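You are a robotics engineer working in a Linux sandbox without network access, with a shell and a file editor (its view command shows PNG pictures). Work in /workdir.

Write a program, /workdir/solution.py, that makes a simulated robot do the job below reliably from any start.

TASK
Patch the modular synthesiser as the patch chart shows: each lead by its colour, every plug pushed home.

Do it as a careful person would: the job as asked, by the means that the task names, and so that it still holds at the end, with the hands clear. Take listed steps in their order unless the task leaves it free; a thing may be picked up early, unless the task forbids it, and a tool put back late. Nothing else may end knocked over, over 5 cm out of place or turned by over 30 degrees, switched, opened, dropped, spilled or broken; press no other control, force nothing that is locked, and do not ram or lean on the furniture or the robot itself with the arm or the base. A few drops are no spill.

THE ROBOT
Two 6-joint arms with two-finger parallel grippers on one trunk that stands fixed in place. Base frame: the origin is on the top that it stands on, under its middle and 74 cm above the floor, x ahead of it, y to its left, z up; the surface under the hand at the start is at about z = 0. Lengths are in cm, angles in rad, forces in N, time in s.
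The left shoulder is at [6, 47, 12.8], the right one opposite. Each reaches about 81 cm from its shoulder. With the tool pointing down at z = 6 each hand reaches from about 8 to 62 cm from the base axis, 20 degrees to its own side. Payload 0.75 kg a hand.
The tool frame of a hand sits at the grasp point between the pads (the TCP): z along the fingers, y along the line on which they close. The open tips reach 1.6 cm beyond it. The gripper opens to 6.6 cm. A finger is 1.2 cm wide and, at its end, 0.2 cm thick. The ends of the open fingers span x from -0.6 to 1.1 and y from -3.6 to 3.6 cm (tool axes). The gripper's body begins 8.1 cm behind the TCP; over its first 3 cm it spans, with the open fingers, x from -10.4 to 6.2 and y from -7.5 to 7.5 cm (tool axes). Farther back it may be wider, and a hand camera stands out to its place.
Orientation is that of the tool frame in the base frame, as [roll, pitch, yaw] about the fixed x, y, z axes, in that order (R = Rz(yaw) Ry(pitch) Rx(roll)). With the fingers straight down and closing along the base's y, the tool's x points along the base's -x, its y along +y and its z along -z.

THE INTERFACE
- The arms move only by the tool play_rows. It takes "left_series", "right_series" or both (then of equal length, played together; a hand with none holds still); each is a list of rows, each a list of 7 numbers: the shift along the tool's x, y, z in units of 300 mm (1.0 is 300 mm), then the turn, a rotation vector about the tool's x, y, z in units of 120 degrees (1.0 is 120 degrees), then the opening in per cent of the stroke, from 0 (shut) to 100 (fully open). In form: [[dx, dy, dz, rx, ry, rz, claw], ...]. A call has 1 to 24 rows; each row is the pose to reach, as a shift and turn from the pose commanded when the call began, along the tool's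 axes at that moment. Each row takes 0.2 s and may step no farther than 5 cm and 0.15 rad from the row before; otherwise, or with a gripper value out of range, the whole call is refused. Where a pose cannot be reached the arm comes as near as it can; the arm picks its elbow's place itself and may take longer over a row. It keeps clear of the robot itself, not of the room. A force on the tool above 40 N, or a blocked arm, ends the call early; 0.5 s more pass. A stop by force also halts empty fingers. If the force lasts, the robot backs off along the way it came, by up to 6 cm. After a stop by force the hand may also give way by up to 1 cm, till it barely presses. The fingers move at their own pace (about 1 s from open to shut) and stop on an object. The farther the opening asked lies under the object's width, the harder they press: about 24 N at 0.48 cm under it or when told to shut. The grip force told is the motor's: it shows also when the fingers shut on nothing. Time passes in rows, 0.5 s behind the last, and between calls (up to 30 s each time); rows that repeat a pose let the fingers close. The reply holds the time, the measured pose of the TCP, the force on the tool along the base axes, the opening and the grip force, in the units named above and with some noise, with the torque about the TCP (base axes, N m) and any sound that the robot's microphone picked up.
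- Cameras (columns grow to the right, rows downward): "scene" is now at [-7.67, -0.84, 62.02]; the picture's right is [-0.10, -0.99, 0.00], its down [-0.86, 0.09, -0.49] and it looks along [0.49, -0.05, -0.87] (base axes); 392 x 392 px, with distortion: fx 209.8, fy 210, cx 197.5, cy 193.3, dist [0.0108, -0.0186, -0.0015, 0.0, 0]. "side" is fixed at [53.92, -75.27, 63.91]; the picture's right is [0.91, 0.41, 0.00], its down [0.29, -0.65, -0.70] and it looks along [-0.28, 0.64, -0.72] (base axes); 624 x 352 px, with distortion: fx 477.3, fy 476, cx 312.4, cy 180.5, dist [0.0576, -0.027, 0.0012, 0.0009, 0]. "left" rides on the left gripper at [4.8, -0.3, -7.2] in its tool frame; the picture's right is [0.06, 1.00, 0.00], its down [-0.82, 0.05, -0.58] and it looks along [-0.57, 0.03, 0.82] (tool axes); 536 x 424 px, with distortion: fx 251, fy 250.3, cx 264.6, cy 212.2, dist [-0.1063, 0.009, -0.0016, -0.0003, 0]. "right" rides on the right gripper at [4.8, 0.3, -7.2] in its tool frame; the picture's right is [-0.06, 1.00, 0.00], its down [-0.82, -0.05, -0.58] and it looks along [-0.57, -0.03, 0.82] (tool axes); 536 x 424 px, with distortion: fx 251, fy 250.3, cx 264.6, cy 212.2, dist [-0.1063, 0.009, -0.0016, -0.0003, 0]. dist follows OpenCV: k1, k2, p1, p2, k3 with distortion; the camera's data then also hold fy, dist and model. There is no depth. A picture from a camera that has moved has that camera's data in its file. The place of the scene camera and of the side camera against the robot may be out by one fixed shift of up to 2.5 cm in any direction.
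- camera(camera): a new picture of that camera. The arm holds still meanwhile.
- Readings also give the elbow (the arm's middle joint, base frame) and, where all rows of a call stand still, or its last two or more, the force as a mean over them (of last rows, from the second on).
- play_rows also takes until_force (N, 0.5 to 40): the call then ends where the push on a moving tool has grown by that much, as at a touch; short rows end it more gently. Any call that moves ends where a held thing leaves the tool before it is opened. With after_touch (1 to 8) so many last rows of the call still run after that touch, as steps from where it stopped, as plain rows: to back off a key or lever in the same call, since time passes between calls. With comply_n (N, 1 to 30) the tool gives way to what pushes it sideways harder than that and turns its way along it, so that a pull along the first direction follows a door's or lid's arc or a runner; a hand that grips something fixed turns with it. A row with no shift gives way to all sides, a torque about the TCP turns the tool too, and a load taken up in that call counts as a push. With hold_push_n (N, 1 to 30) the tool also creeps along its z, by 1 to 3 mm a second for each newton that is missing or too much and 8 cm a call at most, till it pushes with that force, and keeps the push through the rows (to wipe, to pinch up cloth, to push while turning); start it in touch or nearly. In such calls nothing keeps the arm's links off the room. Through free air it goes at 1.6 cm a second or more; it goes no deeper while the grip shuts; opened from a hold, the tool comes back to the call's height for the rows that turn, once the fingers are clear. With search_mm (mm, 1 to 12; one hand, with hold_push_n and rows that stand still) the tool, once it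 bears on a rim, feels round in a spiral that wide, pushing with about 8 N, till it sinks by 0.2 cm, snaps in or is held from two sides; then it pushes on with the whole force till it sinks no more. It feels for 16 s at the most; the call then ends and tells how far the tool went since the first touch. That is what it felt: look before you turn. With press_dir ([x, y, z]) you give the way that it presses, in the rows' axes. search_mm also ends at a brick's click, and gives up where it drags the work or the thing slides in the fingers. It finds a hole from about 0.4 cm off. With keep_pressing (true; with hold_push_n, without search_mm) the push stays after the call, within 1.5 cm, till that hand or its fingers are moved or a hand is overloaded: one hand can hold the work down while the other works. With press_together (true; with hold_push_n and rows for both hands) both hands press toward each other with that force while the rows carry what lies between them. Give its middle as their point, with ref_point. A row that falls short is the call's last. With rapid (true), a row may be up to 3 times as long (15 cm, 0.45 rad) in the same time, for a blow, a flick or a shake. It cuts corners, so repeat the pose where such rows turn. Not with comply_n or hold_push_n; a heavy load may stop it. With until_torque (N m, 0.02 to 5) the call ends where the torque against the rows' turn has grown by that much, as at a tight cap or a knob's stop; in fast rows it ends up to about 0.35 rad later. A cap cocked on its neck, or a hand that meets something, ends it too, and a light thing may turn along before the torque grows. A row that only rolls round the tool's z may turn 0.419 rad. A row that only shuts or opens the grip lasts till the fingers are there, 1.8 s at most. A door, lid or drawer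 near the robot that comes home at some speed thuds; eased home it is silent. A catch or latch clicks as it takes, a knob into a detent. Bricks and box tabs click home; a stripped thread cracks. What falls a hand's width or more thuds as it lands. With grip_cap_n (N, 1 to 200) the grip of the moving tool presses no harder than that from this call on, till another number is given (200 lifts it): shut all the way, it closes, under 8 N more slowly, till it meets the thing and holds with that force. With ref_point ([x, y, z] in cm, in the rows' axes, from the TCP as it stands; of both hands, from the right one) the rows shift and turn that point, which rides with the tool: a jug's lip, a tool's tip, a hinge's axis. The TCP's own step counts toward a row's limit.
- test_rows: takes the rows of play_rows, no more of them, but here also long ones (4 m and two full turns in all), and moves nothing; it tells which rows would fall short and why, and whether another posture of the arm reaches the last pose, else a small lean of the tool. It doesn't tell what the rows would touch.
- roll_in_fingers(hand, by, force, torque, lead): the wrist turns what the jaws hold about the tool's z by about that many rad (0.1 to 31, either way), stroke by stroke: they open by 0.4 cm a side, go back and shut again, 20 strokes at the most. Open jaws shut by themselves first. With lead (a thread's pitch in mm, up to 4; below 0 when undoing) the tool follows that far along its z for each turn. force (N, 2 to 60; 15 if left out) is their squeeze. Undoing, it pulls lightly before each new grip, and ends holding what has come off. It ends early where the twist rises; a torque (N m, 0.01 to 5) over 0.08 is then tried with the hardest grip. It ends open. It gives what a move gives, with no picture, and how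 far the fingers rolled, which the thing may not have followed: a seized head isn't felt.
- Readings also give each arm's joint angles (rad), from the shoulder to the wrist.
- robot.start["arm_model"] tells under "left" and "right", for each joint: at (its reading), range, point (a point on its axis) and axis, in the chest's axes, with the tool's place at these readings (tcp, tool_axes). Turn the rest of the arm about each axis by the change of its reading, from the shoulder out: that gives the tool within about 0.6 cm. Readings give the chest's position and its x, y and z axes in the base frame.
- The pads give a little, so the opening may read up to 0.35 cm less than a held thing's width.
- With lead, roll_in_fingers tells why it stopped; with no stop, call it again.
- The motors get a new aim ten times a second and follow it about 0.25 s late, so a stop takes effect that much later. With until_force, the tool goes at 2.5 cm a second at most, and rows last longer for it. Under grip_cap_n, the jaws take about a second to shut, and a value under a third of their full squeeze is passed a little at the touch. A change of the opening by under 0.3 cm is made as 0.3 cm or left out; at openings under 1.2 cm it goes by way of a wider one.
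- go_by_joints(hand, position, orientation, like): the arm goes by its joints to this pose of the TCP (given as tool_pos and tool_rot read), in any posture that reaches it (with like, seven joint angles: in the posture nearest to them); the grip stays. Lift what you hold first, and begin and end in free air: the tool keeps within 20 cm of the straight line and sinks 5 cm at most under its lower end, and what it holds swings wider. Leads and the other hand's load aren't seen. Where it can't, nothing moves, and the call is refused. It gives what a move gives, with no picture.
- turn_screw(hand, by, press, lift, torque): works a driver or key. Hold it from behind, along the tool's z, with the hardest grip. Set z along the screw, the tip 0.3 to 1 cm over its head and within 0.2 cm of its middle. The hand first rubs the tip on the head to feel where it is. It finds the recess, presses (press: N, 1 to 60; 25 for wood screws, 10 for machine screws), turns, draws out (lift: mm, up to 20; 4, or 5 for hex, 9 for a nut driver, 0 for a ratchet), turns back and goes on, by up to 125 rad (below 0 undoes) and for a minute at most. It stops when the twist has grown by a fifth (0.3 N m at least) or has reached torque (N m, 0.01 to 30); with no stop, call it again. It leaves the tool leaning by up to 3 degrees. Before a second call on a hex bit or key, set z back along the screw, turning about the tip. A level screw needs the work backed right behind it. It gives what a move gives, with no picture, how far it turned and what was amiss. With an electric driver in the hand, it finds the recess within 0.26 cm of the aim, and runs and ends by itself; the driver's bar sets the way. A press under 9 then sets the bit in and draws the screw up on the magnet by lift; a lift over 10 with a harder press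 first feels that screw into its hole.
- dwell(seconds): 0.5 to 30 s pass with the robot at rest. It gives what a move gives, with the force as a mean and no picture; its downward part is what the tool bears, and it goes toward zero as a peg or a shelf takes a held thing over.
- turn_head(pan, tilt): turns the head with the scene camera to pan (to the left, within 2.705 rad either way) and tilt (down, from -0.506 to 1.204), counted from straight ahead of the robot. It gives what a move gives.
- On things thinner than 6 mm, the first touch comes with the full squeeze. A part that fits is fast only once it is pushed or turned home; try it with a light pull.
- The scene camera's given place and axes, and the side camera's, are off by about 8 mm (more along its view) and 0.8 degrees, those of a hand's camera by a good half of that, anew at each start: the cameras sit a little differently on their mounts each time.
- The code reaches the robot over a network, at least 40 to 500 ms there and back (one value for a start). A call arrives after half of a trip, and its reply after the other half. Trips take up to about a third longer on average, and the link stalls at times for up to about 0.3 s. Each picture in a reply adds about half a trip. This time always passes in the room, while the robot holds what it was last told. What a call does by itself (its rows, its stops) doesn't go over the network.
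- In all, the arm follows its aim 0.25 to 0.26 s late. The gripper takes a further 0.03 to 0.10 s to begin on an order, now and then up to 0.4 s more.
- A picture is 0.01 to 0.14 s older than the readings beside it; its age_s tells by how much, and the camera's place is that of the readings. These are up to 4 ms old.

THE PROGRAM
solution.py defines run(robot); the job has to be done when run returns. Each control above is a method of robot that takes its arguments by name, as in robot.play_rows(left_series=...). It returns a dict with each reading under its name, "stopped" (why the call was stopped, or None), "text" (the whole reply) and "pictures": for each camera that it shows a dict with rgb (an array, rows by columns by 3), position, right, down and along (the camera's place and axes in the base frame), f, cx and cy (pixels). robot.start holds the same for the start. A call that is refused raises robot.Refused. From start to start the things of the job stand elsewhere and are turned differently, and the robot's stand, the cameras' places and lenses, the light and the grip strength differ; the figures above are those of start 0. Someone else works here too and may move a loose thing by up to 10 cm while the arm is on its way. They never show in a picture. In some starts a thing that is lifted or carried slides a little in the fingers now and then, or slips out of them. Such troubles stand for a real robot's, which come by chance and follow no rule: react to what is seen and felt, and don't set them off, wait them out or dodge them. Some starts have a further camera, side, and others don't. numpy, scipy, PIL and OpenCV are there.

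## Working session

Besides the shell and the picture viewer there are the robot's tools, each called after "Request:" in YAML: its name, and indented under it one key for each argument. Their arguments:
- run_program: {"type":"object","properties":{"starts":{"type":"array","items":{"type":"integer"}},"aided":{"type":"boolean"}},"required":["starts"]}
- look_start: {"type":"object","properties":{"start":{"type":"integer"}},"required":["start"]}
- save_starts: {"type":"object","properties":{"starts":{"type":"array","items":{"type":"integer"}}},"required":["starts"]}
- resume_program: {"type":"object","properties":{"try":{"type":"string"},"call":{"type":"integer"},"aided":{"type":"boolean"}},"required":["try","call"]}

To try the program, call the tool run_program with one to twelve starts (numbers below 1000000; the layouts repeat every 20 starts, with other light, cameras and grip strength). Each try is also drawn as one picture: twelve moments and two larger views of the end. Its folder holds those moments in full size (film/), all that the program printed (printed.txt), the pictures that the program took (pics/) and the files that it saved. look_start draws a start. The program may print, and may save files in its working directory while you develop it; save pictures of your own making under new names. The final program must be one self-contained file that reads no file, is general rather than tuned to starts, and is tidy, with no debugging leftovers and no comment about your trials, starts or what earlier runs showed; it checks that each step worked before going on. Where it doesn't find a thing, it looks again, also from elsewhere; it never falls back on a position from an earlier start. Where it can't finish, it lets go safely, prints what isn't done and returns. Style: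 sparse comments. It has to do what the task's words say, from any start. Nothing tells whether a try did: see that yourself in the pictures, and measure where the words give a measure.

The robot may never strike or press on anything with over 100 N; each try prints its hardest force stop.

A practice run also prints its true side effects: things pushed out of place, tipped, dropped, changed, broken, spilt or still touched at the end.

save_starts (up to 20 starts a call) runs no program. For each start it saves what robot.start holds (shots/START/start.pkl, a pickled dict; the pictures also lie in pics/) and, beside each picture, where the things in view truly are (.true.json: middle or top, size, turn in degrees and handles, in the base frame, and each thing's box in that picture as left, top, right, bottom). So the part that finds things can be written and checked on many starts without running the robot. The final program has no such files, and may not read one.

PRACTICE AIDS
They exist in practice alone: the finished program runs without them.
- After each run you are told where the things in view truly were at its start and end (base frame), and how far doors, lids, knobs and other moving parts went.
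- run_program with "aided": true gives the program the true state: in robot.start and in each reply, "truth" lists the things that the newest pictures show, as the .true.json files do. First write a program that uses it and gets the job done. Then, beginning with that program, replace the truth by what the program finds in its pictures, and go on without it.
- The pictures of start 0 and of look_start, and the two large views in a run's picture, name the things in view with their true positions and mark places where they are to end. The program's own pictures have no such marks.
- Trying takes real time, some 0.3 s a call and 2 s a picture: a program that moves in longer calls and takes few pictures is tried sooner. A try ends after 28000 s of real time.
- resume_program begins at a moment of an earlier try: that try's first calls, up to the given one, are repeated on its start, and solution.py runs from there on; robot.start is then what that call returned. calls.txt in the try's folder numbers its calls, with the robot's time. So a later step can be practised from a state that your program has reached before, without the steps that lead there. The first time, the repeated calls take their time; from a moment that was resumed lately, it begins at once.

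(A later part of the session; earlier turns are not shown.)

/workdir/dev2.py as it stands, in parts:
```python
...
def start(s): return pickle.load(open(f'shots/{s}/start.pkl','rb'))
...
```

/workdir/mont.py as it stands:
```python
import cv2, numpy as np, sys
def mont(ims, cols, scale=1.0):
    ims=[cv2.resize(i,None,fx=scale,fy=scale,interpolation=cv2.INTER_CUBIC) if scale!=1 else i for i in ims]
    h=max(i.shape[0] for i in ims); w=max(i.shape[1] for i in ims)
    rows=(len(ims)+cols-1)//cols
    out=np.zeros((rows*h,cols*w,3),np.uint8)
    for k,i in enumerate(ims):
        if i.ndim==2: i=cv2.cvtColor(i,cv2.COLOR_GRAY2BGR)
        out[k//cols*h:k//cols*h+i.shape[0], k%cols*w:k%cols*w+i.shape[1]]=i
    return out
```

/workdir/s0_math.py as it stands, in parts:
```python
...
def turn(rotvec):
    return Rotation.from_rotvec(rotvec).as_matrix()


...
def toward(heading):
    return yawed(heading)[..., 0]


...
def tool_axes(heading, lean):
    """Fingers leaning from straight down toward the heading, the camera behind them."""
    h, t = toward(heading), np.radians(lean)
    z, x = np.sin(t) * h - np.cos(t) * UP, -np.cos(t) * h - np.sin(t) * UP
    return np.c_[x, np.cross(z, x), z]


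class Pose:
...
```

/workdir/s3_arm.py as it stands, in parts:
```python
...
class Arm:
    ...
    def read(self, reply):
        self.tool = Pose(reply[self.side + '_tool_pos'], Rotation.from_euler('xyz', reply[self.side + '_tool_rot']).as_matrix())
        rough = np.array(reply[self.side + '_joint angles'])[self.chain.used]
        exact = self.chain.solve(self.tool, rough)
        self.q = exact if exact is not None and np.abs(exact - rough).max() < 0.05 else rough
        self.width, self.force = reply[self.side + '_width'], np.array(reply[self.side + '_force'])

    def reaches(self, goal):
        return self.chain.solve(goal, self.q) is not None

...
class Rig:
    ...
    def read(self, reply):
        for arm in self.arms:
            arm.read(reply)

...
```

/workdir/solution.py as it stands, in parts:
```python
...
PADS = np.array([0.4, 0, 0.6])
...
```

View /workdir/v/a.png

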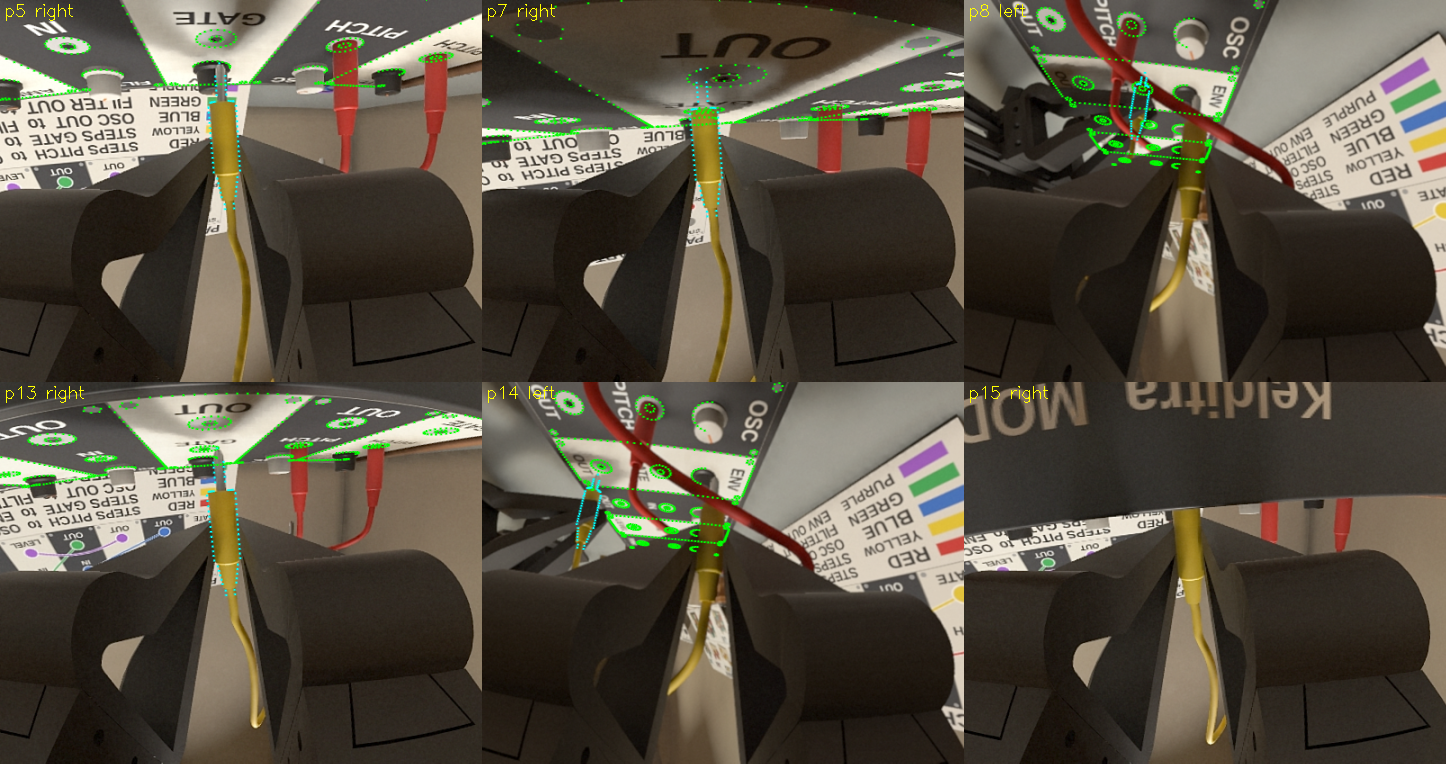

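```bash
cd /workdir && cat > t14.py <<'E'
exec(open('dev2.py').read())
def note(*a): pass
st=start(0); arm=Arm(st,'left'); sh=arm.chain.points[1]*[1,1,0]
def low(p,head,lean,back):
    ahead=toward(head); R=turn(0.33*ahead)@tool_axes(head,lean)
    return Pose(np.array(p)-R@PADS-back*ahead,R)
for z in (18,22,25):
  for x in (17,20):
    for head in (-60,-45):
        s=f'z {z} x {x} head {head}: '
        for lean in (42,50,65):
          for back in (0,7):
            ys=[y for y in range(-14,15) if arm.reaches(low([x,y,z],head,lean,back))]
            s+=f' L{lean}b{back}:{(min(ys),max(ys)) if ys else None}'
        print(s)
E
python3 t14.py
```

```text
z 18 x 17 head -60:  L42b0:(-14, 9) L42b7:(-14, 4) L50b0:(-14, 8) L50b7:(-14, 2) L65b0:(-14, 7) L65b7:(-14, 2)
z 18 x 17 head -45:  L42b0:(-14, 13) L42b7:(-14, 9) L50b0:(-14, 12) L50b7:(-14, 8) L65b0:(-14, 11) L65b7:(-14, 8)
z 18 x 20 head -60:  L42b0:(-14, 10) L42b7:(-14, 3) L50b0:(-14, 8) L50b7:(-14, 2) L65b0:(-14, 7) L65b7:(-14, 1)
z 18 x 20 head -45:  L42b0:(-14, 13) L42b7:(-14, 8) L50b0:(-14, 12) L50b7:(-14, 7) L65b0:(-14, 11) L65b7:(-14, 7)
z 22 x 17 head -60:  L42b0:(-14, 8) L42b7:(-14, 2) L50b0:(-14, 7) L50b7:(-14, 1) L65b0:(-14, 5) L65b7:(-14, -1)
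z 22 x 17 head -45:  L42b0:(-14, 12) L42b7:(-14, 7) L50b0:(-14, 10) L50b7:(-14, 6) L65b0:(-14, 9) L65b7:(-14, 5)
z 22 x 20 head -60:  L42b0:(-14, 8) L42b7:(-14, 2) L50b0:(-14, 7) L50b7:(-14, 1) L65b0:(-14, 5) L65b7:(-14, -1)
z 22 x 20 head -45:  L42b0:(-14, 11) L42b7:(-14, 7) L50b0:(-14, 10) L50b7:(-14, 6) L65b0:(-14, 9) L65b7:(-14, 4)
z 25 x 17 head -60:  L42b0:(-14, 8) L42b7:(-14, 2) L50b0:(-14, 6) L50b7:(-14, 0) L65b0:(-14, 4) L65b7:(-14, -2)
z 25 x 17 head -45:  L42b0:(-13, 11) L42b7:(-14, 7) L50b0:(-14, 9) L50b7:(-14, 5) L65b0:(-14, 8) L65b7:(-14, 4)
z 25 x 20 head -60:  L42b0:(-14, 8) L42b7:(-14, 2) L50b0:(-14, 6) L50b7:(-14, 0) L65b0:(-14, 4) L65b7:(-14, -2)
z 25 x 20 head -45:  L42b0:(-13, 11) L42b7:(-14, 6) L50b0:(-14, 9) L50b7:(-14, 5) L65b0:(-14, 7) L65b7:(-14, 3)
```

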